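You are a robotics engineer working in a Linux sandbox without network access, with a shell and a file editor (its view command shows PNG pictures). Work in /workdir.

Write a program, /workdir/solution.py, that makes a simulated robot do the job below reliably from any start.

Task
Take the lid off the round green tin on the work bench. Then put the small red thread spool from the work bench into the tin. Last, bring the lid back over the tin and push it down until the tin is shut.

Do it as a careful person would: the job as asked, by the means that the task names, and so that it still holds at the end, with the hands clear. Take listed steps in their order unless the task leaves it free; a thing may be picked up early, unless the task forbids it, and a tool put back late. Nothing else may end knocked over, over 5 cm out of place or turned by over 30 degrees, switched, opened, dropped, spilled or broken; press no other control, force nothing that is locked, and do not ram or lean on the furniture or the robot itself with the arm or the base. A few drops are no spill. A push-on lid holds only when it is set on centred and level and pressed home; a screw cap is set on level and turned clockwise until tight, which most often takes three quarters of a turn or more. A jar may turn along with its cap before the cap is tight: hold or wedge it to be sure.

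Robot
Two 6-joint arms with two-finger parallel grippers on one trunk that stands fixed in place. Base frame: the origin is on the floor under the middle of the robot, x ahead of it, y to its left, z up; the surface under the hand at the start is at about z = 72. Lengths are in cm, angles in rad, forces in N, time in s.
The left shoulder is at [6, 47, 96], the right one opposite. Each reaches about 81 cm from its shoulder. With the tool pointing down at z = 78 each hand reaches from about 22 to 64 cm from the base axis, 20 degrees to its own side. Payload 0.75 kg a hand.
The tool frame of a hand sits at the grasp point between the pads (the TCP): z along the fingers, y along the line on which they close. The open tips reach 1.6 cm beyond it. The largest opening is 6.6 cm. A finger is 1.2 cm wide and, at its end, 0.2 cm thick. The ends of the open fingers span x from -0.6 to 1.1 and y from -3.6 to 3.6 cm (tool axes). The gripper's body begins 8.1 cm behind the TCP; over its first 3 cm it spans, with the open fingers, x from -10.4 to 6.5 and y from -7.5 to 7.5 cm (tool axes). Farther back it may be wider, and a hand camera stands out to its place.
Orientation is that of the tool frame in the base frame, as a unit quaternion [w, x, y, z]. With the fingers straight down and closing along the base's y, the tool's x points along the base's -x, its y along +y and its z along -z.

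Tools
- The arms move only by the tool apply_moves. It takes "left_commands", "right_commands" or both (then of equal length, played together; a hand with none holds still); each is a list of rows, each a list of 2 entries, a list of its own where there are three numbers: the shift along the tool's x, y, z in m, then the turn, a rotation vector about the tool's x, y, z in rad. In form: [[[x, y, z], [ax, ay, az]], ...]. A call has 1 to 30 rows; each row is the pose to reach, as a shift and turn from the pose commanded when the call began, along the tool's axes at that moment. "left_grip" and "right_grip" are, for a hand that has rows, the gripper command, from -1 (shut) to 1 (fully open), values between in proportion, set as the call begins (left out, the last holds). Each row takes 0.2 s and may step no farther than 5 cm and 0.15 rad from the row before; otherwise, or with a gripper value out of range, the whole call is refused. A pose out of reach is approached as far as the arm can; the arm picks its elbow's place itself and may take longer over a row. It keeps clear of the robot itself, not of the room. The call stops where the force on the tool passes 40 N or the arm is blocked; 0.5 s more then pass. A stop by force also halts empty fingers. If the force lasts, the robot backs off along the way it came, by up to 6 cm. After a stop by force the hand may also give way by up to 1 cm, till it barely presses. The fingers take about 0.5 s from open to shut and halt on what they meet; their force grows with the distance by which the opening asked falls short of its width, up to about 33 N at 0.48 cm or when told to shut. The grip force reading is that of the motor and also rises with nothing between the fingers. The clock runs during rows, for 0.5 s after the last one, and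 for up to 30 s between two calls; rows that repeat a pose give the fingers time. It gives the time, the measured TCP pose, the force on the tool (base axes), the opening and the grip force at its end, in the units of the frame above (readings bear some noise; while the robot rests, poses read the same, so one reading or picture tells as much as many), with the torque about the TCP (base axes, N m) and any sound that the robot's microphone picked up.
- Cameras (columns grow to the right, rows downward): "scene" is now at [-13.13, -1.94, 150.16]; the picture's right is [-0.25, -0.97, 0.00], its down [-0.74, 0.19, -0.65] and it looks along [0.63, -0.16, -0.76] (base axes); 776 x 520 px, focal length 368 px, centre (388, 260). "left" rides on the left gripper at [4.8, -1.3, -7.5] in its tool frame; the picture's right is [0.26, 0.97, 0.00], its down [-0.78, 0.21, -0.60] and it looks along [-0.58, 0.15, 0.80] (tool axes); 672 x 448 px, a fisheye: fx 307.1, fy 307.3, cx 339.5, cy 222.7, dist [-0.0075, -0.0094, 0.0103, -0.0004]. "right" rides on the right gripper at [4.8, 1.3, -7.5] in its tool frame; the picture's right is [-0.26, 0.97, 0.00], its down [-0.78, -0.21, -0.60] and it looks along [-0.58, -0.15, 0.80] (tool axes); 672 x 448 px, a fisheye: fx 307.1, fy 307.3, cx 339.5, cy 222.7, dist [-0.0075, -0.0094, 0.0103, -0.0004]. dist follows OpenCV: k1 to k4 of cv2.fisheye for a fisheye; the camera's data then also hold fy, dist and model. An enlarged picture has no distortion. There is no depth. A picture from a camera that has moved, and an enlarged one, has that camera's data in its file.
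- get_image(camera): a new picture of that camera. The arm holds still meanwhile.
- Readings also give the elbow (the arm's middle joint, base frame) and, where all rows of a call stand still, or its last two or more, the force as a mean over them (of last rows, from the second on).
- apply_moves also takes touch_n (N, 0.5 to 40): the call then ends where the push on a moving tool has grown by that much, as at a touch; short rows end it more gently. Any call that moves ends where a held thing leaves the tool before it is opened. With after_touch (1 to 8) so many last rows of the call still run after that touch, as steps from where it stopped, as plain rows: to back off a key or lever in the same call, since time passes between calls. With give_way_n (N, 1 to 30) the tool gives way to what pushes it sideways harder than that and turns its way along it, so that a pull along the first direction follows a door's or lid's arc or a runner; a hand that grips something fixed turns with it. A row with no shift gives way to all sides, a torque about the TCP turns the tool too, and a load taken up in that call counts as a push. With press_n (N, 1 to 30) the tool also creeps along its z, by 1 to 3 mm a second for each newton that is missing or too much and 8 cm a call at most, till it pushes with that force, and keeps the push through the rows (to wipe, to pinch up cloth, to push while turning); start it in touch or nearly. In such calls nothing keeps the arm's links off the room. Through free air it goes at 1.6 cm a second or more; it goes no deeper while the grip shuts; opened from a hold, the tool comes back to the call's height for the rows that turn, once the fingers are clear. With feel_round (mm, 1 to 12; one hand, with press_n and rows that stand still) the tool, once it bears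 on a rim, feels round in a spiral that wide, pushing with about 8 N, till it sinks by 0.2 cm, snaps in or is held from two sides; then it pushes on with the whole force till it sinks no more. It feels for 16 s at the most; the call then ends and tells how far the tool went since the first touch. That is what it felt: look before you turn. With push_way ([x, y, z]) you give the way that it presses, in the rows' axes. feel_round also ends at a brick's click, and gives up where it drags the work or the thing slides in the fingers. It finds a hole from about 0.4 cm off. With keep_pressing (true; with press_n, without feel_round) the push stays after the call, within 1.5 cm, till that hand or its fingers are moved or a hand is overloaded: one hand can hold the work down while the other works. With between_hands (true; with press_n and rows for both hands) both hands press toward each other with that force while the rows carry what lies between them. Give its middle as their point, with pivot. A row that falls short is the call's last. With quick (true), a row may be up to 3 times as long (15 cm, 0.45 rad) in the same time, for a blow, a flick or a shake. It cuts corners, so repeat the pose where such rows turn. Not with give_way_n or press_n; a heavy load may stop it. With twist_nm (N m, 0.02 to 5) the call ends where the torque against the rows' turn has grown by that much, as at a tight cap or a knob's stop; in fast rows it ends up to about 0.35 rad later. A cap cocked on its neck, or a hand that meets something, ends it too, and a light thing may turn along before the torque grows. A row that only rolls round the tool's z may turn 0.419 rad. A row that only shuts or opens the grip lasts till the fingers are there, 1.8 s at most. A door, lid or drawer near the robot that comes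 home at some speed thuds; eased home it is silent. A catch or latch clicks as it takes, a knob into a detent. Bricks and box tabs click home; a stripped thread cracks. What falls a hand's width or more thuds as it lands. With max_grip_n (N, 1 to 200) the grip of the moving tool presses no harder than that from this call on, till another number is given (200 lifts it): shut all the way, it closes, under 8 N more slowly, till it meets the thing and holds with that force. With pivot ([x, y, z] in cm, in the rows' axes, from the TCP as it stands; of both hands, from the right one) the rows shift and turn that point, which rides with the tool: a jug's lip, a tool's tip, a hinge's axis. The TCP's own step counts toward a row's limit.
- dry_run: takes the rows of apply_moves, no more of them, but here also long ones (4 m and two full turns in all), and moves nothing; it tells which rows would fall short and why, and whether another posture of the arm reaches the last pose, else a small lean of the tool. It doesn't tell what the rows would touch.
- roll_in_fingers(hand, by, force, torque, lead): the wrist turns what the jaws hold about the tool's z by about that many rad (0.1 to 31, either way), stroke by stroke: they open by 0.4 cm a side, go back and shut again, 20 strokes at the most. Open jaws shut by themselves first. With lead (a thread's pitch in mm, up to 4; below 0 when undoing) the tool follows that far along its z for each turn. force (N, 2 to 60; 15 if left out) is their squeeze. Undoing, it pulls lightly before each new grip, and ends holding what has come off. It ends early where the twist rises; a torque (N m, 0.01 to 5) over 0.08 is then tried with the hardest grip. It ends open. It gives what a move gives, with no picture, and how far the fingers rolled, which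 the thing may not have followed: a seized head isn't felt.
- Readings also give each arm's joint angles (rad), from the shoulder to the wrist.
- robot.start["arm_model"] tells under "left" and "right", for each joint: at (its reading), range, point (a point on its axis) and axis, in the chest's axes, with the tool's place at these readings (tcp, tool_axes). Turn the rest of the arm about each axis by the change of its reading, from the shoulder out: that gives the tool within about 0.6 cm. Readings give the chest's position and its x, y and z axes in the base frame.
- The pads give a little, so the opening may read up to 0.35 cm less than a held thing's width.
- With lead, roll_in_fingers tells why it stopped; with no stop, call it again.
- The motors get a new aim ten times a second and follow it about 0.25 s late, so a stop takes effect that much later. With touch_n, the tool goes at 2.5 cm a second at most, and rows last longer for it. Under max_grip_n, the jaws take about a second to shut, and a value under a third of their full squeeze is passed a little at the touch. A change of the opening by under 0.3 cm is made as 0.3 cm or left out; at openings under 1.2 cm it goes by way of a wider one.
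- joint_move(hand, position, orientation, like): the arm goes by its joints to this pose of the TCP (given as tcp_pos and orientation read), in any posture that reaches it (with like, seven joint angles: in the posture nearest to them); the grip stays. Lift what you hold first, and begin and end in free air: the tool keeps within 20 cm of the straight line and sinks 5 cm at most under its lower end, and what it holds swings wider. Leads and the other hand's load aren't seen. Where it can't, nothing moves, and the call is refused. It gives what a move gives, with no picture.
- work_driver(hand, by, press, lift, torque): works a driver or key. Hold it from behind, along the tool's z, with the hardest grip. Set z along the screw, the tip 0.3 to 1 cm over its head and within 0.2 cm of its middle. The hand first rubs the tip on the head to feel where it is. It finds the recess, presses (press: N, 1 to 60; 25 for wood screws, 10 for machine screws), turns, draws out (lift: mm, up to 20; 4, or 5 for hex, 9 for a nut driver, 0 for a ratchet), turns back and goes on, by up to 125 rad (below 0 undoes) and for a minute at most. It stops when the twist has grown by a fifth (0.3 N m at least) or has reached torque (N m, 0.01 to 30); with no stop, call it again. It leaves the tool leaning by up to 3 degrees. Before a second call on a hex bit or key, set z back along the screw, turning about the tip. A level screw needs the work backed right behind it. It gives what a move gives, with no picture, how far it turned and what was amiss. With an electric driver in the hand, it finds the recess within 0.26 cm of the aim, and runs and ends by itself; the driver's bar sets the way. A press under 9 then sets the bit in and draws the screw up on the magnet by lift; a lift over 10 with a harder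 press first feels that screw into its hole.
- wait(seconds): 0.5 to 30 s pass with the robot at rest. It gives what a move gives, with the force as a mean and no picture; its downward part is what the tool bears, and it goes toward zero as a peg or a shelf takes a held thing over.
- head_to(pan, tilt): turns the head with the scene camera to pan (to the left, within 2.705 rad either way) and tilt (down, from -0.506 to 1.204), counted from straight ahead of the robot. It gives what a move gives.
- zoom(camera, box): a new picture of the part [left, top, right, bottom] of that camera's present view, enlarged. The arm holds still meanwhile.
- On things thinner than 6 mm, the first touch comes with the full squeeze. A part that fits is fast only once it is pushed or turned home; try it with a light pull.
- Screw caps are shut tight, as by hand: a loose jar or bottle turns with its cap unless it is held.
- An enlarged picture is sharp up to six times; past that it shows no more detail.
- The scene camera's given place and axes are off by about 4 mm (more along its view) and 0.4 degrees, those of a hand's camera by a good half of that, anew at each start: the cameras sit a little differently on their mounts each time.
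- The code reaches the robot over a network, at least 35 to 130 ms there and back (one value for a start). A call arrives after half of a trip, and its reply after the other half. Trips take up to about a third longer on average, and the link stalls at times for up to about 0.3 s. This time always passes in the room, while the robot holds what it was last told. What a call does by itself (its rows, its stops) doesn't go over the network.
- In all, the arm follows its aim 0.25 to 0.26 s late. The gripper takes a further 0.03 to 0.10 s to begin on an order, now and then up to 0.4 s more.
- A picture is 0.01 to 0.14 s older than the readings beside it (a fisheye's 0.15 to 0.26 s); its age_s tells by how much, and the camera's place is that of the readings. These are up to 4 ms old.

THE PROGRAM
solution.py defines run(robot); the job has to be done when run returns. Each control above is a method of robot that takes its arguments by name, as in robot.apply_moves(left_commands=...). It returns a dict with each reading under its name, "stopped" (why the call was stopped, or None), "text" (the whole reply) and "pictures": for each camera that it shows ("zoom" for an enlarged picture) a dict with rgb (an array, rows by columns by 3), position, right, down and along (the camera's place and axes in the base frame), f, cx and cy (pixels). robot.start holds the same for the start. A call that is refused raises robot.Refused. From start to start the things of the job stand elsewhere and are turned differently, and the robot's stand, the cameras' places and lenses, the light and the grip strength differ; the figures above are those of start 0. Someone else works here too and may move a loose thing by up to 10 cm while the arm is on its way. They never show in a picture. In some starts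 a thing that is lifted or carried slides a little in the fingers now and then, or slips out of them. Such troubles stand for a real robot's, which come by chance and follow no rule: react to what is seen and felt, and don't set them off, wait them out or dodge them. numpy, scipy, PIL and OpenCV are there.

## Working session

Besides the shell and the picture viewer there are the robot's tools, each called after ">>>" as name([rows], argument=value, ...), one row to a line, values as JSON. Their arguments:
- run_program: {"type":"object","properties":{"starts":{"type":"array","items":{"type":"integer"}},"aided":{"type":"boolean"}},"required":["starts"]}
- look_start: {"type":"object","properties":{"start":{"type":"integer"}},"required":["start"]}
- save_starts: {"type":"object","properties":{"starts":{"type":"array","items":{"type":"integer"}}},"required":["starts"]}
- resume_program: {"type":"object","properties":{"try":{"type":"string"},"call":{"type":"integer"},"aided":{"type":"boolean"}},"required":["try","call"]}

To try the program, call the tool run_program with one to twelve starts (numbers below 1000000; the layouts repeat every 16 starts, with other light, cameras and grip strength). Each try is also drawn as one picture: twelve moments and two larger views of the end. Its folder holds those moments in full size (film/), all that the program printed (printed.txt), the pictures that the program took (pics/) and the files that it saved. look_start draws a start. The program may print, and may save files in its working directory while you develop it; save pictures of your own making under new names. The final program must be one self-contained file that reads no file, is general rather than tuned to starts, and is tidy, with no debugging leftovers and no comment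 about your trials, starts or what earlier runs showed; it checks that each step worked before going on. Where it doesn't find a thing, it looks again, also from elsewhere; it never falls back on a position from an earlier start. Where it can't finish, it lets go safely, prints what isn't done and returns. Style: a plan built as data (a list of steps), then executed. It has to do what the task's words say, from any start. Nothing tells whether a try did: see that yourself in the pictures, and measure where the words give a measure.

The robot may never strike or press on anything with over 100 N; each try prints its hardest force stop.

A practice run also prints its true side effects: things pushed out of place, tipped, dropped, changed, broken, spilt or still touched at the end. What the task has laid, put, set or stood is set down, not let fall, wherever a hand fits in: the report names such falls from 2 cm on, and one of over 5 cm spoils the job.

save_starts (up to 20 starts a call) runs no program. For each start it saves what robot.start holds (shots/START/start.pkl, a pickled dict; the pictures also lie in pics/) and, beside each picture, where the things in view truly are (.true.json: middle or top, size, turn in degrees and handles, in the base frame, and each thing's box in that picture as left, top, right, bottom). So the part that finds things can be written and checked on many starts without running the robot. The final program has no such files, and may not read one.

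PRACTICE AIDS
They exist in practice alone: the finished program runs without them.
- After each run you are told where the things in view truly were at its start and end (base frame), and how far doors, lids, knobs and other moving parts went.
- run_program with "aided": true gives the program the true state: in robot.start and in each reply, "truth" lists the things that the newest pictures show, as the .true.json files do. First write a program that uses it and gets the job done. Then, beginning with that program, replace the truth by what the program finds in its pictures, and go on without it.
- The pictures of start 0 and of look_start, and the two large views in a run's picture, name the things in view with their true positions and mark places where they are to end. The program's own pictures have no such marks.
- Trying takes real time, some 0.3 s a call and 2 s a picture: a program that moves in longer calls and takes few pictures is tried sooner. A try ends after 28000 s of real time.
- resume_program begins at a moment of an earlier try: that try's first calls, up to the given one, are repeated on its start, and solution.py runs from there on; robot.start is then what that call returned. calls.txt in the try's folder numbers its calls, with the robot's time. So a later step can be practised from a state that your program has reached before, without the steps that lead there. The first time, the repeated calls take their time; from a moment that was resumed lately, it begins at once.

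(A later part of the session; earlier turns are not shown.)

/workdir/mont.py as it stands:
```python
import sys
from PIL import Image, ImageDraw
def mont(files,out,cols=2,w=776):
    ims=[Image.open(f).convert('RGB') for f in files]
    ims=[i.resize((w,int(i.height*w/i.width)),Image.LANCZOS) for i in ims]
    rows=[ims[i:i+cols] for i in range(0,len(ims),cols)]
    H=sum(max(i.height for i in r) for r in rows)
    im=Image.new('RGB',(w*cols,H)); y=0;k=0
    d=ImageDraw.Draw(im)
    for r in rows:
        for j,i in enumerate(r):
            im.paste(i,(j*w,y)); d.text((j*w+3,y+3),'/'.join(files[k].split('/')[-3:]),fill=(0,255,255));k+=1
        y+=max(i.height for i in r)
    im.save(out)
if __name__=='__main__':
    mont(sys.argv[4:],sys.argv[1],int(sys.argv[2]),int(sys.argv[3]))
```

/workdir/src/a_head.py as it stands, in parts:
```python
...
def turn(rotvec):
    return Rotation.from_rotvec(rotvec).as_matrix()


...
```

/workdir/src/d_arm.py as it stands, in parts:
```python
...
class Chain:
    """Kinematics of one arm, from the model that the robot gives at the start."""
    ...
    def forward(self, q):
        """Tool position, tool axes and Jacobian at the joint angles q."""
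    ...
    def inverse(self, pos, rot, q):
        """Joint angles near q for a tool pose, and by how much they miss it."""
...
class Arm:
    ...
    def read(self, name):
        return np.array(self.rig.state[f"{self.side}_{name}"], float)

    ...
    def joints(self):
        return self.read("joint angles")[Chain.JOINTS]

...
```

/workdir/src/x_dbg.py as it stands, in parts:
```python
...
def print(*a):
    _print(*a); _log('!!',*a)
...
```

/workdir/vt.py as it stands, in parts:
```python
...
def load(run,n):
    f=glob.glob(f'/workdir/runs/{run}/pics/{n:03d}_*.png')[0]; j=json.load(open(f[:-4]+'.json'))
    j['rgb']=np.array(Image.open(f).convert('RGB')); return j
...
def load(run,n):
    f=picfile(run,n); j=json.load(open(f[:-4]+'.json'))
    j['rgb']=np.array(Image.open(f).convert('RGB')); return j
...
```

View /workdir/runs/013_start25/film.png

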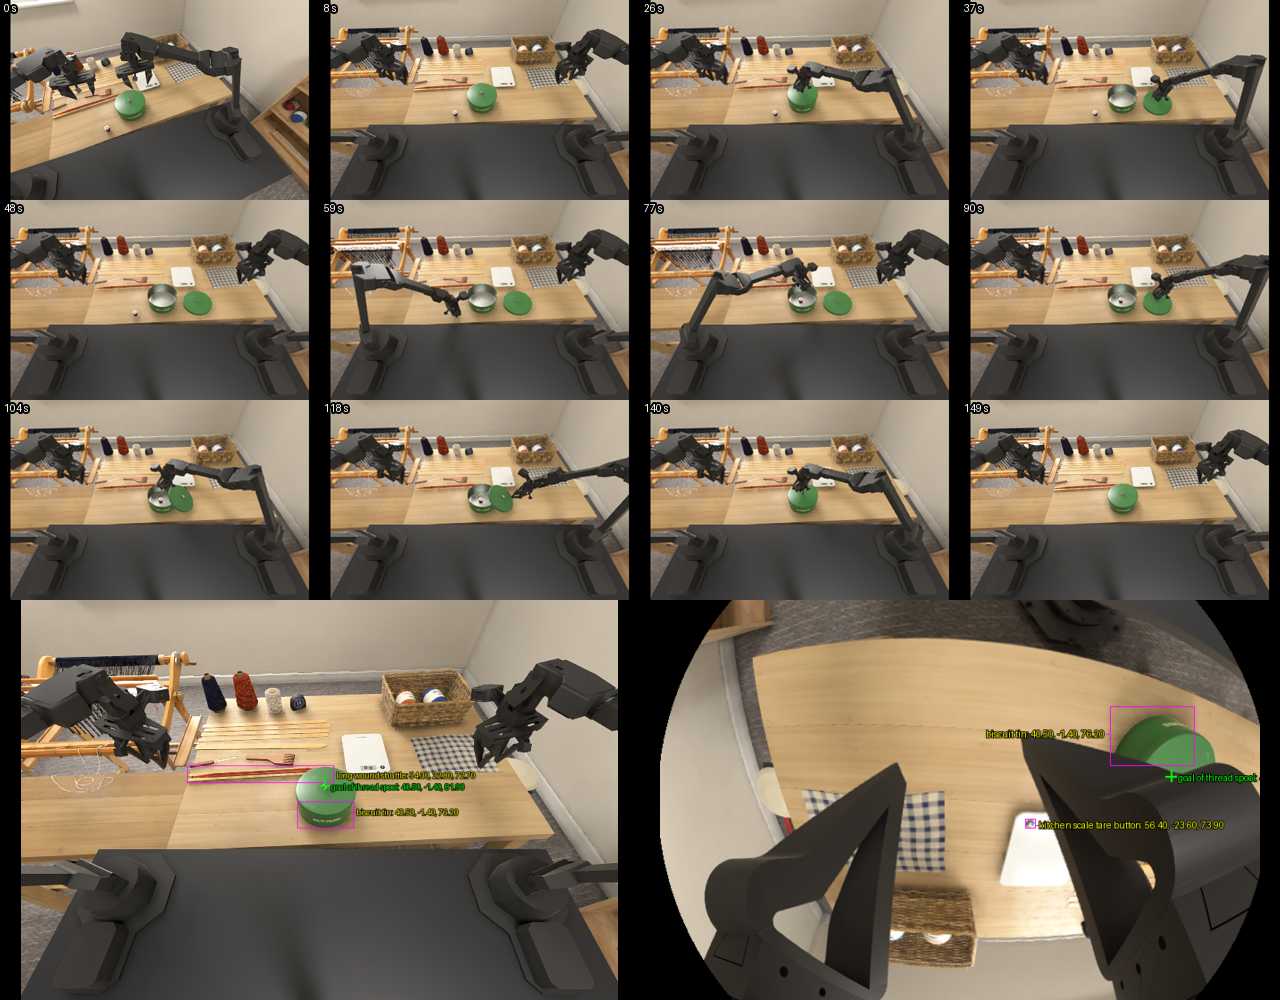

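```bash
cd /workdir && sed -n '/== locate_lid/,$p' runs/013_start25/dbg.txt | cut -c1-400 | sed 's/ ld \[[^]]*\]//; s/stopped in row [0-9]* (right hand): the held thing left the tool; the commanded pose is now the measured one/LEFT/g' | tail -62
```

```text
    63 grip r t 85.2 p [ 29.73 -38.13 105.36] F [ 1  2 -7] o 4.62  L[ 39.6  -25.7   72.02]/0 T[40.7 -1.1 72. ]/0 S[39.8 -0.2 74.5]/0
    64 move r t 88.2 p [ 37.34 -27.62  83.35] e [ 0.03  0.1  -0.19] F [-11  -8   3] o 4.62  L[ 39.6  -25.7   72.02]/0 T[40.7 -1.1 72. ]/0 S[39.8 -0.2 74.5]/0
  * find_lid hand 0.99 [ 40.21 -24.55  72.7 ] tilt [-1.58 -2.49] 0.5s
    66 move r t 90.5 p [ 39.82 -24.84  79.25] e [-0.07  0.09 -0.11] F [-10  -7   4] o 4.62  L[ 39.6  -25.7   72.02]/0 T[40.7 -1.1 72. ]/0 S[39.8 -0.2 74.5]/0
  * find_lid hand 0.83 [ 40.12 -24.73  72.56] tilt [-1.94 -2.62] 0.4s
    68 move r t 92.2 p [ 40.25 -24.69  76.7 ] e [ 0.04  0.09 -0.08] F [-11  -5   5] o 4.62  L[ 39.6  -25.7   72.02]/0 T[40.7 -1.1 72. ]/0 S[39.8 -0.2 74.5]/0
  * find_lid hand 0.78 [ 39.99 -24.93  72.52] tilt [-2.08 -2.49] 0.7s
    70 nudge r t 94.1 p [ 40.   -24.96  76.61] e [-0.12 -0.05 -0.08] F [ 2  2 -3] o 4.62  L[ 39.6  -25.7   72.02]/0 T[40.7 -1.1 72. ]/0 S[39.8 -0.2 74.5]/0
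    71 grip r t 95.9 p [ 40.01 -24.97  76.61] F [ 0  1 -1] o 2.01  L[ 39.6  -25.7   72.02]/0 T[40.7 -1.1 72. ]/0 S[39.8 -0.2 74.5]/0
  * find_lid hand 0.83 [ 39.94 -24.94  72.64] tilt [-2.07 -2.55] 0.4s
== lift_lid
    73 move r t 98.0 p [ 39.96 -25.05  79.13] e [0.04 0.03 0.02] F [ 10   9 -11] o 2.01  L[ 39.6  -25.8   74.52]/0 T[40.7 -1.1 72. ]/0 S[39.8 -0.2 74.5]/0
    74 move r t 100.2 p [ 39.59 -25.63  87.53] e [-0.06 -0.2  -0.03] F [ -2   0 -12] o 2.01  L[ 39.3  -26.4   82.92]/0 T[40.7 -1.1 72. ]/0 S[39.8 -0.2 74.5]/0
  * find_lid hand 0.64 [ 39.52 -25.6   83.62] tilt [-2.03 -2.7 ] 0.5s
== bring_lid_over_tin
    76 move r t 104.0 p [40.51 -2.19 87.23] e [-0.13 -1.99 -0.26] F [5 6 1] o 0.0 LEFT LEFT L[ 39.5  -14.2   76.92]/31 T[40.7 -1.1 72. ]/0 S[39.8 -0.2 74.5]/0
!! Trying to shut the tin: the lid slipped out of the fingers.
    77 grip r t 105.6 p [40.52 -2.23 87.01] F [ 9 12  2] o 4.56  L[ 39.5  -14.2   76.92]/31 T[40.7 -1.1 72. ]/0 S[39.8 -0.2 74.5]/0
    78 move r t 106.8 p [40.36 -2.44 88.61] e [-0.16 -0.21 -0.39] F [-1 -2 -9] o 4.56  L[ 39.5  -14.2   76.92]/31 T[40.7 -1.1 72. ]/0 S[39.8 -0.2 74.5]/0
    79 move r t 111.2 p [ 29.81 -38.34 105.24] e [-0.18 -0.34  0.24] F [10  5  3] o 4.56  L[ 39.5  -14.2   76.92]/31 T[40.7 -1.1 72. ]/0 S[39.8 -0.2 74.5]/0
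== tin_is_shut
  * find_lid scene 0.0 None 0.1s
  * find_lid scene 0.96 [ 39.78 -14.13  76.65] tilt [ -4.52 -28.65] 0.5s
  * fit_tin scene 0.8 [40.49 -1.69 72.  ] tilt [0. 0.] 0.0s
== -> False
== locate_lid
  * find_lid scene 0.0 None 0.1s
  * find_lid scene 0.96 [ 39.79 -14.13  76.64] tilt [ -4.52 -28.63] 0.5s
== grip_lid
    83 grip r t 114.3 p [ 29.81 -38.37 105.25] F [11  5  4] o 4.56  L[ 39.5  -14.2   76.92]/31 T[40.7 -1.1 72. ]/0 S[39.8 -0.2 74.5]/0
    84 move r t 118.1 p [ 37.18 -21.48  85.33] e [ 0.08 -0.09 -0.24] F [-11  -6   4] o 4.56  L[ 39.5  -14.2   76.92]/31 T[40.7 -1.1 72. ]/0 S[39.8 -0.2 74.5]/0
  * find_lid hand 0.85 [ 40.7  -13.79  77.9 ] tilt [ -6.36 -28.89] 0.7s
    86 move r t 120.5 p [ 39.74 -17.22  83.37] e [-0.11  0.03 -0.17] F [-9 -8  5] o 4.56  L[ 39.5  -14.2   76.92]/31 T[40.7 -1.1 72. ]/0 S[39.8 -0.2 74.5]/0
  * find_lid hand 0.77 [ 40.38 -13.73  77.8 ] tilt [ -6.85 -29.19] 0.6s
    88 move r t 122.4 p [ 40.   -15.68  81.5 ] e [-0.07  0.04 -0.01] F [-9 -8  7] o 4.56  L[ 39.5  -14.2   76.92]/31 T[40.7 -1.1 72. ]/0 S[39.8 -0.2 74.5]/0
  * find_lid hand 0.81 [ 40.18 -13.76  77.69] tilt [ -6.94 -29.07] 0.5s
    90 nudge r t 124.2 p [ 40.02 -15.42  81.34] e [0.08 0.16 0.17] F [-1  0  5] o 4.56  L[ 39.5  -14.2   76.92]/31 T[40.7 -1.1 72. ]/0 S[39.8 -0.2 74.5]/0
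    91 grip r t 125.8 p [ 39.98 -15.41  81.33] F [-4  0  4] o 1.9  L[ 39.3  -14.1   77.02]/31 T[40.7 -1.1 72. ]/0 S[39.8 -0.2 74.5]/0
  * find_lid hand 0.83 [ 39.93 -13.86  77.73] tilt [ -7.47 -29.01] 0.3s
== lift_lid
    93 move r t 127.7 p [ 39.89 -15.45  83.68] e [-0.09 -0.04 -0.15] F [ -1   1 -10] o 1.9  L[ 39.1  -14.3   79.22]/31 T[40.7 -1.1 72. ]/0 S[39.8 -0.2 74.5]/0
    94 move r t 129.8 p [ 39.73 -15.57  91.71] e [-0.16 -0.12 -0.15] F [ -2   0 -11] o 1.9  L[ 39.   -14.8   86.92]/29 T[40.7 -1.1 72. ]/0 S[39.8 -0.2 74.5]/0
  * find_lid hand 0.92 [ 39.66 -14.03  88.12] tilt [ -7.05 -28.68] 0.4s
== bring_lid_over_tin
    96 move r t 133.1 p [41.1  -0.07 86.95] e [ 0.11 -0.21 -0.5 ] F [-16 -22  -3] o 1.9  L[40.8  -1.5  82.32]/1 T[40.7 -1.1 72. ]/0 S[39.8 -0.2 74.5]/0
  * find_lid hand 0.89 [40.65 -0.48 83.1 ] tilt [-0.69 -2.4 ] 0.5s
  * fit_tin scene 0.91 [40.49 -1.69 72.  ] tilt [0. 0.] 0.0s
== push_lid_home
    99 nudge r t 135.1 p [41.11  0.27 85.76] e [ 0.07 -0.02 -0.27] F [-13 -17   0] o 1.9  L[40.8  -1.2  81.12]/1 T[40.7 -1.1 72. ]/0 S[39.8 -0.2 74.5]/0
    100 nudge r t 136.3 p [41.09  0.46 84.84] e [ 0.01  0.05 -0.16] F [-16 -21  -1] o 1.9  L[40.7  -1.   80.22]/1 T[40.7 -1.1 72. ]/0 S[39.8 -0.2 74.5]/0
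    101 nudge r t 137.5 p [41.16  0.55 84.22] e [0.08 0.14 0.14] F [-9 -9  4] o 1.9  L[40.8  -1.   79.62]/3 T[40.7 -1.1 72. ]/0 S[39.8 -0.2 74.5]/0
    102 nudge r t 138.7 p [41.19  0.52 83.84] e [0.09 0.1  0.38] F [-16 -21   5] o 1.8  L[40.7  -1.   79.22]/0 T[40.7 -1.1 72. ]/0 S[39.8 -0.2 74.5]/0
    103 nudge r t 140.5 p [41.3   0.64 83.62] e [0.21 0.23 0.54] F [3 4 0] o 0.0 LEFT heard: snap LEFT L[40.4  -1.5  79.22]/0 T[40.5 -1.4 72. ]/0 S[39.7 -0.4 74.5]/0
!! Trying to shut the tin: the lid slipped out of the fingers.
    104 grip r t 142.1 p [41.31  0.66 83.62] F [4 5 1] o 4.56  L[40.4  -1.5  79.22]/0 T[40.5 -1.4 72. ]/0 S[39.7 -0.4 74.5]/0
    105 move r t 143.5 p [41.13  0.34 88.33] e [-0.18 -0.32 -0.67] F [-1 -2 -8] o 4.56  L[40.4  -1.5  79.22]/0 T[40.5 -1.4 72. ]/0 S[39.7 -0.4 74.5]/0
    106 move r t 148.1 p [ 29.91 -38.28 105.15] e [-0.08 -0.28  0.15] F [10  5  3] o 4.56  L[40.4  -1.5  79.22]/0 T[40.5 -1.4 72. ]/0 S[39.7 -0.4 74.5]/0
== tin_is_shut
  * find_lid scene 0.7 [40.3  -2.01 79.1 ] tilt [0. 0.] 0.3s
  * fit_tin scene 0.92 [40.22 -2.   72.  ] tilt [0. 0.] 0.1s
== -> True
!! Done: the spool is in the tin and the tin is shut.
```

```bash
cd /workdir && cat > an3.py <<'E'
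from vt import *
import types
exec(open('src/d_arm.py').read())
def R(q): return Rotation.from_quat(np.roll(q,-1)).as_matrix()
D=[]
for run,s in (('013_start25',25),('013_start30',30),('013_start31',31)):
    st=pickle.load(open(f'shots/{s}/start.pkl','rb'))
    J={j['n']:j for j in map(json.loads,open(f'runs/{run}/joints.txt'))}
    for side in ('left','right'):
        ch=Chain(st,side); P=np.array(st[side+'_tcp_pos']); Q=R(st[side+'_orientation'])
        for c in map(json.loads,open(f'runs/{run}/calls.jsonl')):
            rows=c['a'].get(side+'_commands'); r=c['r']
            if not rows: continue
            p,rot=np.array(r[side+'_tcp_pos']),R(r[side+'_orientation']); q=np.array(r[side+'_joint angles'])[Chain.JOINTS]
            P=P+Q@np.array(rows[-1][0])*100; Q=Q@turn(rows[-1][1])
            if r['stopped']: P,Q=p,rot
            tcp,tool,jac=ch.forward(q)
            qa,miss=ch.inverse(tcp+P-p,Q@rot.T@tool,q)
            tau=-jac.T@np.r_[np.array(r[side+'_contact_force'])/100,r[side+'_torque']]
            D.append((run,side,c['n'],qa-q,tau,np.array(J[c['n']]['lead1']) if c['n'] in J else np.full(6,np.nan),tcp-p))
for d in D[:0]: print(d)
for run in ('013_start25','013_start30','013_start31'):
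  for side in ('left','right'):
    X=np.array([d[3] for d in D if d[:2]==(run,side)]); Y=np.array([d[4] for d in D if d[:2]==(run,side)]); Z=np.array([d[5] for d in D if d[:2]==(run,side)])
    ok=~np.isnan(Z[:,0])
    print(run,side,len(X))
    for j in range(6):
        a=np.polyfit(X[:,j],Y[:,j],1); b=np.polyfit(Z[ok,j],Y[ok,j],1)
        print('  j',j,'cart: k %.0f off %.2f res %.3f'%(a[0],a[1],np.std(Y[:,j]-np.polyval(a,X[:,j]))),'| book: k %.0f off %.2f res %.3f'%(b[0],b[1],np.std(Y[ok,j]-np.polyval(b,Z[ok,j]))),'| tau sd %.2f'%Y[:,j].std())
pickle.dump(D,open('/tmp/D.pkl','wb'))
E
python3 an3.py
```

```text
013_start25 left 17
  j 0 cart: k 23 off -0.06 res 0.335 | book: k 8 off -0.03 res 0.341 | tau sd 0.34
  j 1 cart: k 87 off 0.10 res 2.739 | book: k 103 off -0.54 res 2.775 | tau sd 3.04
  j 2 cart: k 264 off -1.25 res 3.749 | book: k 280 off -0.09 res 4.128 | tau sd 4.35
  j 3 cart: k 21 off 0.00 res 0.087 | book: k 32 off -0.02 res 0.100 | tau sd 0.14
  j 4 cart: k 140 off -0.05 res 2.399 | book: k 130 off -0.56 res 2.396 | tau sd 2.55
  j 5 cart: k 2 off -0.02 res 0.043 | book: k 1 off -0.02 res 0.046 | tau sd 0.04
013_start25 right 47
  j 0 cart: k -1 off -0.15 res 0.346 | book: k 1 off -0.14 res 0.349 | tau sd 0.35
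  j 1 cart: k 91 off -0.95 res 1.804 | book: k 102 off -1.53 res 1.821 | tau sd 2.36
  j 2 cart: k 177 off -0.67 res 3.159 | book: k 308 off -1.63 res 3.068 | tau sd 3.52
  j 3 cart: k 4 off 0.08 res 0.252 | book: k 30 off 0.12 res 0.232 | tau sd 0.26
  j 4 cart: k 117 off -0.64 res 2.070 | book: k 162 off -0.92 res 1.931 | tau sd 2.24
  j 5 cart: k -0 off -0.00 res 0.066 | book: k 0 off -0.01 res 0.068 | tau sd 0.07
013_start30 left 16
  j 0 cart: k -8 off -0.10 res 0.230 | book: k 13 off -0.08 res 0.230 | tau sd 0.23
  j 1 cart: k 118 off -0.32 res 1.772 | book: k 118 off -1.25 res 1.898 | tau sd 2.49
  j 2 cart: k 261 off -1.67 res 2.403 | book: k 496 off -0.95 res 2.460 | tau sd 3.39
  j 3 cart: k 7 off -0.01 res 0.102 | book: k 13 off -0.04 res 0.076 | tau sd 0.11
  j 4 cart: k 39 off -0.81 res 1.891 | book: k 42 off -1.05 res 1.949 | tau sd 1.91
  j 5 cart: k 1 off -0.00 res 0.058 | book: k -1 off -0.01 res 0.063 | tau sd 0.06
013_start30 right 59
  j 0 cart: k 11 off 0.06 res 0.342 | book: k 60 off 0.05 res 0.325 | tau sd 0.34
  j 1 cart: k 94 off -0.42 res 2.126 | book: k 114 off -1.48 res 2.098 | tau sd 2.72
  j 2 cart: k 273 off -1.33 res 3.036 | book: k 384 off -1.32 res 3.331 | tau sd 3.68
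  j 3 cart: k 3 off 0.04 res 0.155 | book: k 13 off 0.04 res 0.145 | tau sd 0.16
  j 4 cart: k 88 off -0.78 res 2.308 | book: k 102 off -1.14 res 2.303 | tau sd 2.37
  j 5 cart: k -1 off -0.00 res 0.052 | book: k 0 off -0.00 res 0.055 | tau sd 0.05
013_start31 left 17
  j 0 cart: k 0 off 0.04 res 0.349 | book: k 40 off -0.08 res 0.321 | tau sd 0.35
  j 1 cart: k 59 off 0.25 res 1.936 | book: k 65 off -0.31 res 2.068 | tau sd 2.13
  j 2 cart: k 200 off -0.90 res 3.227 | book: k 410 off -0.68 res 2.864 | tau sd 3.48
  j 3 cart: k 3 off -0.07 res 0.143 | book: k 10 off -0.08 res 0.144 | tau sd 0.14
  j 4 cart: k 155 off 0.19 res 2.043 | book: k 74 off -0.50 res 2.329 | tau sd 2.26
  j 5 cart: k 2 off -0.05 res 0.040 | book: k 5 off -0.05 res 0.043 | tau sd 0.04
013_start31 right 37
  j 0 cart: k -18 off -0.04 res 0.263 | book: k 26 off -0.07 res 0.264 | tau sd 0.28
  j 1 cart: k 117 off -0.72 res 1.515 | book: k 119 off -1.28 res 1.618 | tau sd 2.46
  j 2 cart: k 264 off -0.19 res 2.649 | book: k 374 off -1.35 res 2.523 | tau sd 3.04
  j 3 cart: k 4 off -0.01 res 0.136 | book: k 18 off -0.05 res 0.113 | tau sd 0.14
  j 4 cart: k 182 off -0.56 res 1.676 | book: k 87 off -0.95 res 1.850 | tau sd 1.94
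  j 5 cart: k -2 off 0.01 res 0.038 | book: k -0 off -0.00 res 0.038 | tau sd 0.04
```

```bash
cd /workdir && cat > an4.py <<'E'
from vt import *
import types
exec(open('src/d_arm.py').read())
def R(q): return Rotation.from_quat(np.roll(q,-1)).as_matrix()
D=[]
for run,s in (('013_start25',25),('013_start30',30),('013_start31',31)):
    st=pickle.load(open(f'shots/{s}/start.pkl','rb'))
    J={j['n']:j for j in map(json.loads,open(f'runs/{run}/joints.txt'))}
    for side in ('left','right'):
        ch=Chain(st,side); P=np.array(st[side+'_tcp_pos']); Q=R(st[side+'_orientation'])
        for c in map(json.loads,open(f'runs/{run}/calls.jsonl')):
            rows=c['a'].get(side+'_commands'); r=c['r']
            if not rows: continue
            p,rot=np.array(r[side+'_tcp_pos']),R(r[side+'_orientation']); q=np.array(r[side+'_joint angles'])[Chain.JOINTS]
            P=P+Q@np.array(rows[-1][0])*100; Q=Q@turn(rows[-1][1])
            if r['stopped']: P,Q=p,rot
            tcp,tool,jac=ch.forward(q)
            qa,miss=ch.inverse(tcp+P-p,Q@rot.T@tool,q)
            F=np.array(r[side+'_contact_force'])/100; T=np.array(r[side+'_torque'])
            D.append(dict(run=run,side=side,n=c['n'],lead=qa-q,a=-jac[:3].T@F,b=-jac[3:].T@T,c=-np.cross(jac[3:].T,-20*tool[:,2])@F,book=np.array(J[c['n']]['lead1']) if c['n'] in J else np.full(6,np.nan),F=F*100,T=T,q=q,dp=P-p))
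L=np.array([d['lead'] for d in D])
for j in range(6):
    A=np.array([[d['a'][j],d['b'][j],d['c'][j],1] for d in D]); x=np.linalg.lstsq(A,L[:,j],rcond=None)[0]
    print(j,x*1000,'res %.4f of %.4f'%(np.std(A@x-L[:,j]),L[:,j].std()))
for d in D:
    if d['run']=='013_start30' and d['side']=='right': print(d['n'],(d['lead']*1000).round().astype(int),(d['book']*1000).round(),d['F'].round(),d['T'],'tw',(d['a']+d['c'])[:3],d['dp'])
E
python3 an4.py 2>&1 | cut -c1-220
```

```text
0 [-0.94  1.32 -5.57  1.54] res 0.0043 of 0.0043
1 [ 5.62  3.17  5.14 -1.77] res 0.0074 of 0.0168
2 [ 3.34  1.23  3.74 -0.19] res 0.0064 of 0.0082
3 [4285.38   11.28 4272.86   -8.08] res 0.0095 of 0.0097
4 [569.67  11.94 568.    -0.62] res 0.0048 of 0.0064
5 [ -147.4     -0.73 -7826.2      5.55] res 0.0078 of 0.0079
2 [  5 -14   5 -11   7   4] [  1. -16.   5.  -7.   8.  -1.] [12.  6.  6.] [-0.1  -0.08 -0.01] tw [-0.39 -2.44  1.96] [-0.33 -0.21  0.19]
8 [  6 -15   6 -11   5   4] [nan nan nan nan nan nan] [12.  5.  4.] [-0.02 -0.33 -0.03] tw [-0.02 -2.82  1.36] [-0.31 -0.2   0.19]
9 [ 5 10 -7 -4  3 -1] [ 4. 12. -3. -2.  3. -5.] [-17. -17.  -3.] [ 0.2  -0.28 -0.01] tw [ 0.39  1.95 -2.42] [-0.07  0.19 -0.3 ]
11 [  3   8  -1   1 -12  -6] [ 3. 14. -1.  4. -9. -6.] [-17. -17.   1.] [-0.29  0.21  0.02] tw [ 0.49  2.98 -1.63] [-0.01  0.25 -0.42]
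13 [ -1   6  19  -9 -15   3] [ -2.  15.   8.  -6. -10.  -1.] [4. 4. 6.] [-0.16  0.32 -0.08] tw [-0.08  2.94  2.22] [-0.11 -0.4  -0.88]
15 [  0 -10   1   3   1   3] [-1. -0. -6.  5.  7.  0.] [-3. -4. -3.] [ 0.15 -0.29  0.01] tw [ 0.26 -1.08 -1.21] [0.04 0.1  0.55]
16 [  1 -10   8  -2  -8   2] [ 0.  0.  0.  1. -3. -1.] [10.  8.  1.] [-0.19  0.32  0.02] tw [ 0.66 -0.37  1.53] [0.01 0.06 0.34]
17 [  1 -10   8  -2  -8   2] [nan nan nan nan nan nan] [-1. -2. -0.] [ 0.28 -0.18 -0.01] tw [ 0.34  0.01 -0.34] [0.03 0.04 0.34]
20 [ -1 -40 -10  -1   6   0] [ -0. -23.  -8.  -0.   9.   0.] [ -1.  -0. -11.] [ 0.23 -0.25  0.04] tw [-0.1  -5.86 -3.22] [0.47 0.35 2.59]
21 [ -1 -36 -17  -2   6   1] [ -0. -20.  -8.  -0.   7.   0.] [ -1.  -1. -10.] [ 0.17 -0.28  0.  ] tw [ 0.02 -5.32 -3.08] [0.53 0.37 2.59]
24 [ -3 -32   9 -13  -8   7] [ -4. -17.   8.  -7.  -3.   4.] [18.  7. -6.] [-0.14  0.29  0.04] tw [-0.46 -4.3   1.61] [ 0.23 -0.3   1.15]
26 [  1  11   2 -18   3  15] [ 1. 22.  5. -7. -2.  3.] [ 4. -0.  5.] [-0.02  0.33 -0.05] tw [0.57 1.93 1.86] [-0.29 -0.25 -0.53]
27 [ -3   8  -2 -15   3   7] [ 0. 20.  0. -8. -0.  0.] [-9. -3.  4.] [-0.01 -0.25  0.07] tw [ 0.01  1.48 -1.35] [-0.04 -0.31 -0.31]
28 [ -1  10  -2 -29  -8  14] [  0.  23.   0. -16. -11.   2.] [-11.  -3.   6.] [-0.2   0.29 -0.12] tw [-0.31  2.57 -1.22] [ 0.16 -0.35 -0.38]
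29 [ -2  15  -1 -24 -12  13] [  0.  27.   0. -14. -15.   2.] [-9. -3. 10.] [ 0.05  0.48 -0.12] tw [ 0.17  3.83 -0.3 ] [ 0.09 -0.35 -0.58]
30 [ -1  20  -2 -28 -12  16] [ -2.  32.   0. -14. -14.   0.] [-11.  -4.  15.] [-0.07  0.53 -0.08] tw [-0.01  5.95  0.35] [ 0.01 -0.37 -0.8 ]
31 [  3 -11  -1 -22   0  26] [ 2.  1.  1. -4. -1.  5.] [-0. -1. -2.] [-0.27 -0.12  0.02] tw [ 0.41 -0.68 -0.5 ] [ 0.28 -0.03  0.5 ]
32 [  1 -11  -2 -16   0   7] [nan nan nan nan nan nan] [-4. -3. -3.] [ 0.14 -0.29 -0.05] tw [ 0.63 -1.17 -1.59] [ 0.31 -0.05  0.5 ]
33 [  3 -27  -9 -20   3  18] [ -1. -17.  -6.  -7.   4.   7.] [ -1.   0. -10.] [ 0.19 -0.28 -0.04] tw [-0.29 -3.89 -2.76] [ 0.44 -0.07  1.4 ]
34 [ 13  -9 -16 -15  11   9] [  3. -10.  -8.  -5.   9.   2.] [  2.  -0. -10.] [ 0.19 -0.27  0.06] tw [ 0.28 -2.85 -2.86] [0.01 0.03 0.71]
60 [ 14  -6 -15 -12   9  10] [nan nan nan nan nan nan] [ 4.  0. -6.] [ 0.12 -0.07  0.04] tw [ 0.3  -2.72 -1.7 ] [0.03 0.12 0.61]
61 [  3  14 -11   3   1  -5] [ 4. 13. -3.  3.  2. -6.] [-10. -21.   0.] [ 0.24 -0.21 -0.01] tw [ 0.48  2.07 -2.39] [-0.14  0.24 -0.45]
63 [ -4  17 -19   7   5  -7] [-4. 16. -5.  6.  4. -5.] [-15. -24.   2.] [ 0.11 -0.18 -0.02] tw [-0.57  2.05 -2.23] [ 0.18  0.1  -0.4 ]
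65 [ -2  15 -10   6  -1   0] [-3. 15.  1.  6. -6. -4.] [-13. -22.   5.] [-0.06  0.05 -0.04] tw [-0.2   2.64 -1.4 ] [ 0.03  0.03 -0.55]
67 [ 3 11 -6  1  3  1] [ 1. 16.  2. -3.  3.  1.] [-10. -18.   4.] [ 0.29 -0.04 -0.09] tw [ 0.19  2.27 -1.07] [-0.2  -0.02 -0.49]
68 [ 2 -5  3  1 -8  5] [ 0.  0.  7.  1. -8.  2.] [-11. -18.   2.] [ 0.   -0.07  0.  ] tw [-0.21  1.15 -1.6 ] [-0.02  0.22  0.23]
69 [ 2 -7 -1  1  4  3] [ 0. -1.  0. -2.  6. -1.] [ -6. -12.   0.] [ 0.31 -0.08  0.  ] tw [ 0.49 -0.1  -1.43] [-0.07  0.14  0.41]
70 [ 2 -9  4  5 -1  1] [nan nan nan nan nan nan] [ -9. -15.   1.] [ 0.22  0.01 -0.04] tw [-0.06  0.15 -1.69] [-0.12  0.16  0.41]
71 [ -1 -45   4   6  -1  -4] [ -1. -27.  -2.   1.   4.  -6.] [-2. -2. -9.] [ 0.28 -0.15 -0.03] tw [-0.52 -4.73 -2.65] [0.14 0.36 2.49]
72 [ -3 -32  12   2  -2  -2] [ -2. -18.   5.  -4.  -1.  -1.] [14. 16. -3.] [-0.28  0.15  0.03] tw [-0.87 -3.57  2.13] [ 0.02 -0.15  1.18]
75 [ 3  5  1 -7 -4  5] [ 3. 19. -7. -7.  3.  5.] [-18. -18.  -1.] [ 0.28 -0.17  0.  ] tw [ 0.25  1.97 -2.26] [-0.03  0.03 -0.3 ]
78 [-3  7 10 -4 -5  3] [-3. 20.  4. -5. -2.  0.] [5. 5. 4.] [-0.12  0.26  0.01] tw [0.04 2.26 2.1 ] [-0.12 -0.43 -0.7 ]
79 [ 0 13  2  1 -3  3] [ 0. 24. -2.  0. -3.  0.] [-2. -3.  4.] [-0.32  0.18  0.09] tw [0.15 2.43 0.7 ] [-0.2  -0.16 -0.75]
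80 [ 2 14  1 -7  4  2] [ 0. 25. -2. -5.  4. -1.] [4. 4. 6.] [-0.14  0.32 -0.02] tw [-0.02  3.34  2.37] [-0.29 -0.3  -0.83]
81 [ 3 16  8 -1 -4  9] [ 2. 30.  0. -1.  1.  7.] [-9. -9.  8.] [-0.09 -0.21  0.07] tw [0.34 4.35 0.39] [-0.47 -0.28 -1.12]
82 [  1 -13   6  -3  -3   4] [ 1.  0.  0. -2.  0.  2.] [-5. -5.  0.] [-0.04 -0.21  0.04] tw [ 0.08 -0.05 -0.92] [0.07 0.09 0.56]
83 [  1 -13   5  -2  -6   4] [nan nan nan nan nan nan] [-6. -6. -2.] [ 0.24 -0.26  0.  ] tw [ 0.19 -1.37 -1.89] [0.15 0.17 0.62]
84 [ -1 -42   4  -5  -4   3] [ -0. -24.  -2.  -5.   3.   3.] [ -1.  -1. -10.] [ 0.31 -0.18  0.01] tw [ 0.17 -5.24 -3.03] [0.25 0.08 2.23]
85 [  4 -13   1 -10  10   7] [ 4. -7. -1. -7. 10.  6.] [12.  6.  2.] [ 0.17 -0.28 -0.04] tw [-0.38 -3.1   0.87] [-0.27 -0.22  0.29]
89 [  8 -11   0 -12   9  11] [nan nan nan nan nan nan] [10.  6.  2.] [-0.02 -0.36 -0.02] tw [-0.51 -2.55  0.82] [-0.26 -0.14  0.27]
90 [  3  14 -14 -22   1  19] [ 0. 19. -8. -7. -3.  7.] [-13.  -4.   3.] [-0.1   0.33  0.04] tw [-0.04  2.06 -2.01] [ 0.37 -0.07 -0.22]
92 [  1  15 -11 -12  -3   7] [ 1. 19. -7.  5. -7. -7.] [-13.  -5.   4.] [-0.17  0.33  0.03] tw [-0.03  2.11 -2.06] [ 0.3  -0.03 -0.36]
94 [ -5  10   2 -17 -10  10] [-4. 17.  3. -3. -9.  1.] [-7. -2.  6.] [-0.05  0.36 -0.04] tw [-0.08  2.47 -0.37] [ 0.03 -0.42 -0.46]
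96 [ -2   9  -2 -16  -1  10] [ 0. 18.  0. -3.  3.  1.] [-12.  -5.   5.] [ 0.17 -0.29 -0.03] tw [ 0.38  1.82 -2.03] [-0.02 -0.28 -0.36]
97 [ -2  -8  -2 -15  -3  12] [ 0.  0.  0.  1. -3.  1.] [-2. -1. -0.] [-0.11  0.28  0.11] tw [ 0.14 -0.21 -0.56] [ 0.35 -0.13  0.38]
98 [ -1  -8  -1 -15  -3  13] [nan nan nan nan nan nan] [-4. -2.  0.] [ 0.14 -0.26 -0.02] tw [ 0.16  0.03 -0.97] [ 0.34 -0.13  0.38]
100 [ -1 -33  -1 -16   4  13] [ -0. -22.  -0.  -2.   5.   5.] [  7.   2. -11.] [ 0.2  -0.3  -0.02] tw [ 0.03 -4.57 -0.79] [ 0.59 -0.05  1.43]
101 [ -1 -31  -8 -17   1  12] [ -2. -19.  -7.  -7.   6.   5.] [ -2.   1. -12.] [ 0.12 -0.3  -0.03] tw [-0.61 -4.58 -3.13] [ 0.59 -0.11  1.52]
103 [  4  11 -14  -1   3  -2] [ 3. 17. -8.  7.  5. -6.] [-19. -18.  -2.] [-0.07 -0.04 -0.01] tw [ 0.02  1.66 -2.4 ] [ 0.01  0.3  -0.17]
106 [  0   6   7   2 -12   3] [-1. 16.  7.  7. -8.  0.] [-6. -7.  3.] [-0.25  0.18  0.02] tw [0.59 2.58 0.2 ] [-0.05 -0.01 -0.54]
107 [  0 -12   3   3  -1   2] [ 0. -0.  0.  6.  5.  0.] [-4. -4. -3.] [ 0.17 -0.2   0.01] tw [ 0.2  -1.25 -1.44] [-0.02  0.1   0.57]
108 [ 2 10  3 -3 -5  4] [ 0. 21.  0.  3.  1.  0.] [-0. -1.  4.] [-0.28  0.16  0.02] tw [0.28 2.11 0.98] [-0.11 -0.04 -0.64]
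109 [ 1  6  2 -3 -4  0] [ 0. 17.  0.  3.  3. -4.] [-17. -18.   0.] [ 0.32 -0.19 -0.01] tw [ 0.44  1.95 -2.05] [-0.04 -0.05 -0.4 ]
110 [ 1 13  3 -5 -8  3] [ 0. 25.  0. -1. -1.  0.] [-1. -1.  6.] [-0.28  0.29 -0.01] tw [0.13 3.65 1.76] [-0.05 -0.11 -0.81]
111 [ 1 15  3 -3  0  2] [ 0. 26.  0.  1.  9.  0.] [2. 3. 6.] [-0.13  0.28  0.03] tw [-0.39  3.25  2.07] [-0.19 -0.21 -0.92]
112 [ 1 18  3 -5 -9  5] [ 0. 31. -2.  0.  0.  0.] [-3. -3. 13.] [-0.02  0.07  0.02] tw [0.25 7.61 3.47] [-0.09 -0.13 -1.11]
113 [ 0 19  2  1 -7  2] [nan nan nan nan nan nan] [8. 7. 2.] [-0.16  0.29  0.  ] tw [0.36 0.27 1.48] [-0.14 -0.12 -1.14]
114 [  0 -42   4  -3  -6   7] [ -1. -23.  -5.  -0.   4.   1.] [-1. -2. -9.] [ 0.1  -0.25  0.03] tw [ 0.3  -4.54 -2.67] [0.26 0.16 2.29]
115 [ 19  -6  -1 -14  11  21] [ 6. -1. -6. -7. 10.  7.] [12.  5.  5.] [-0.04 -0.33 -0.03] tw [-0.18 -2.76  1.56] [-0.31  0.11  0.19]
```

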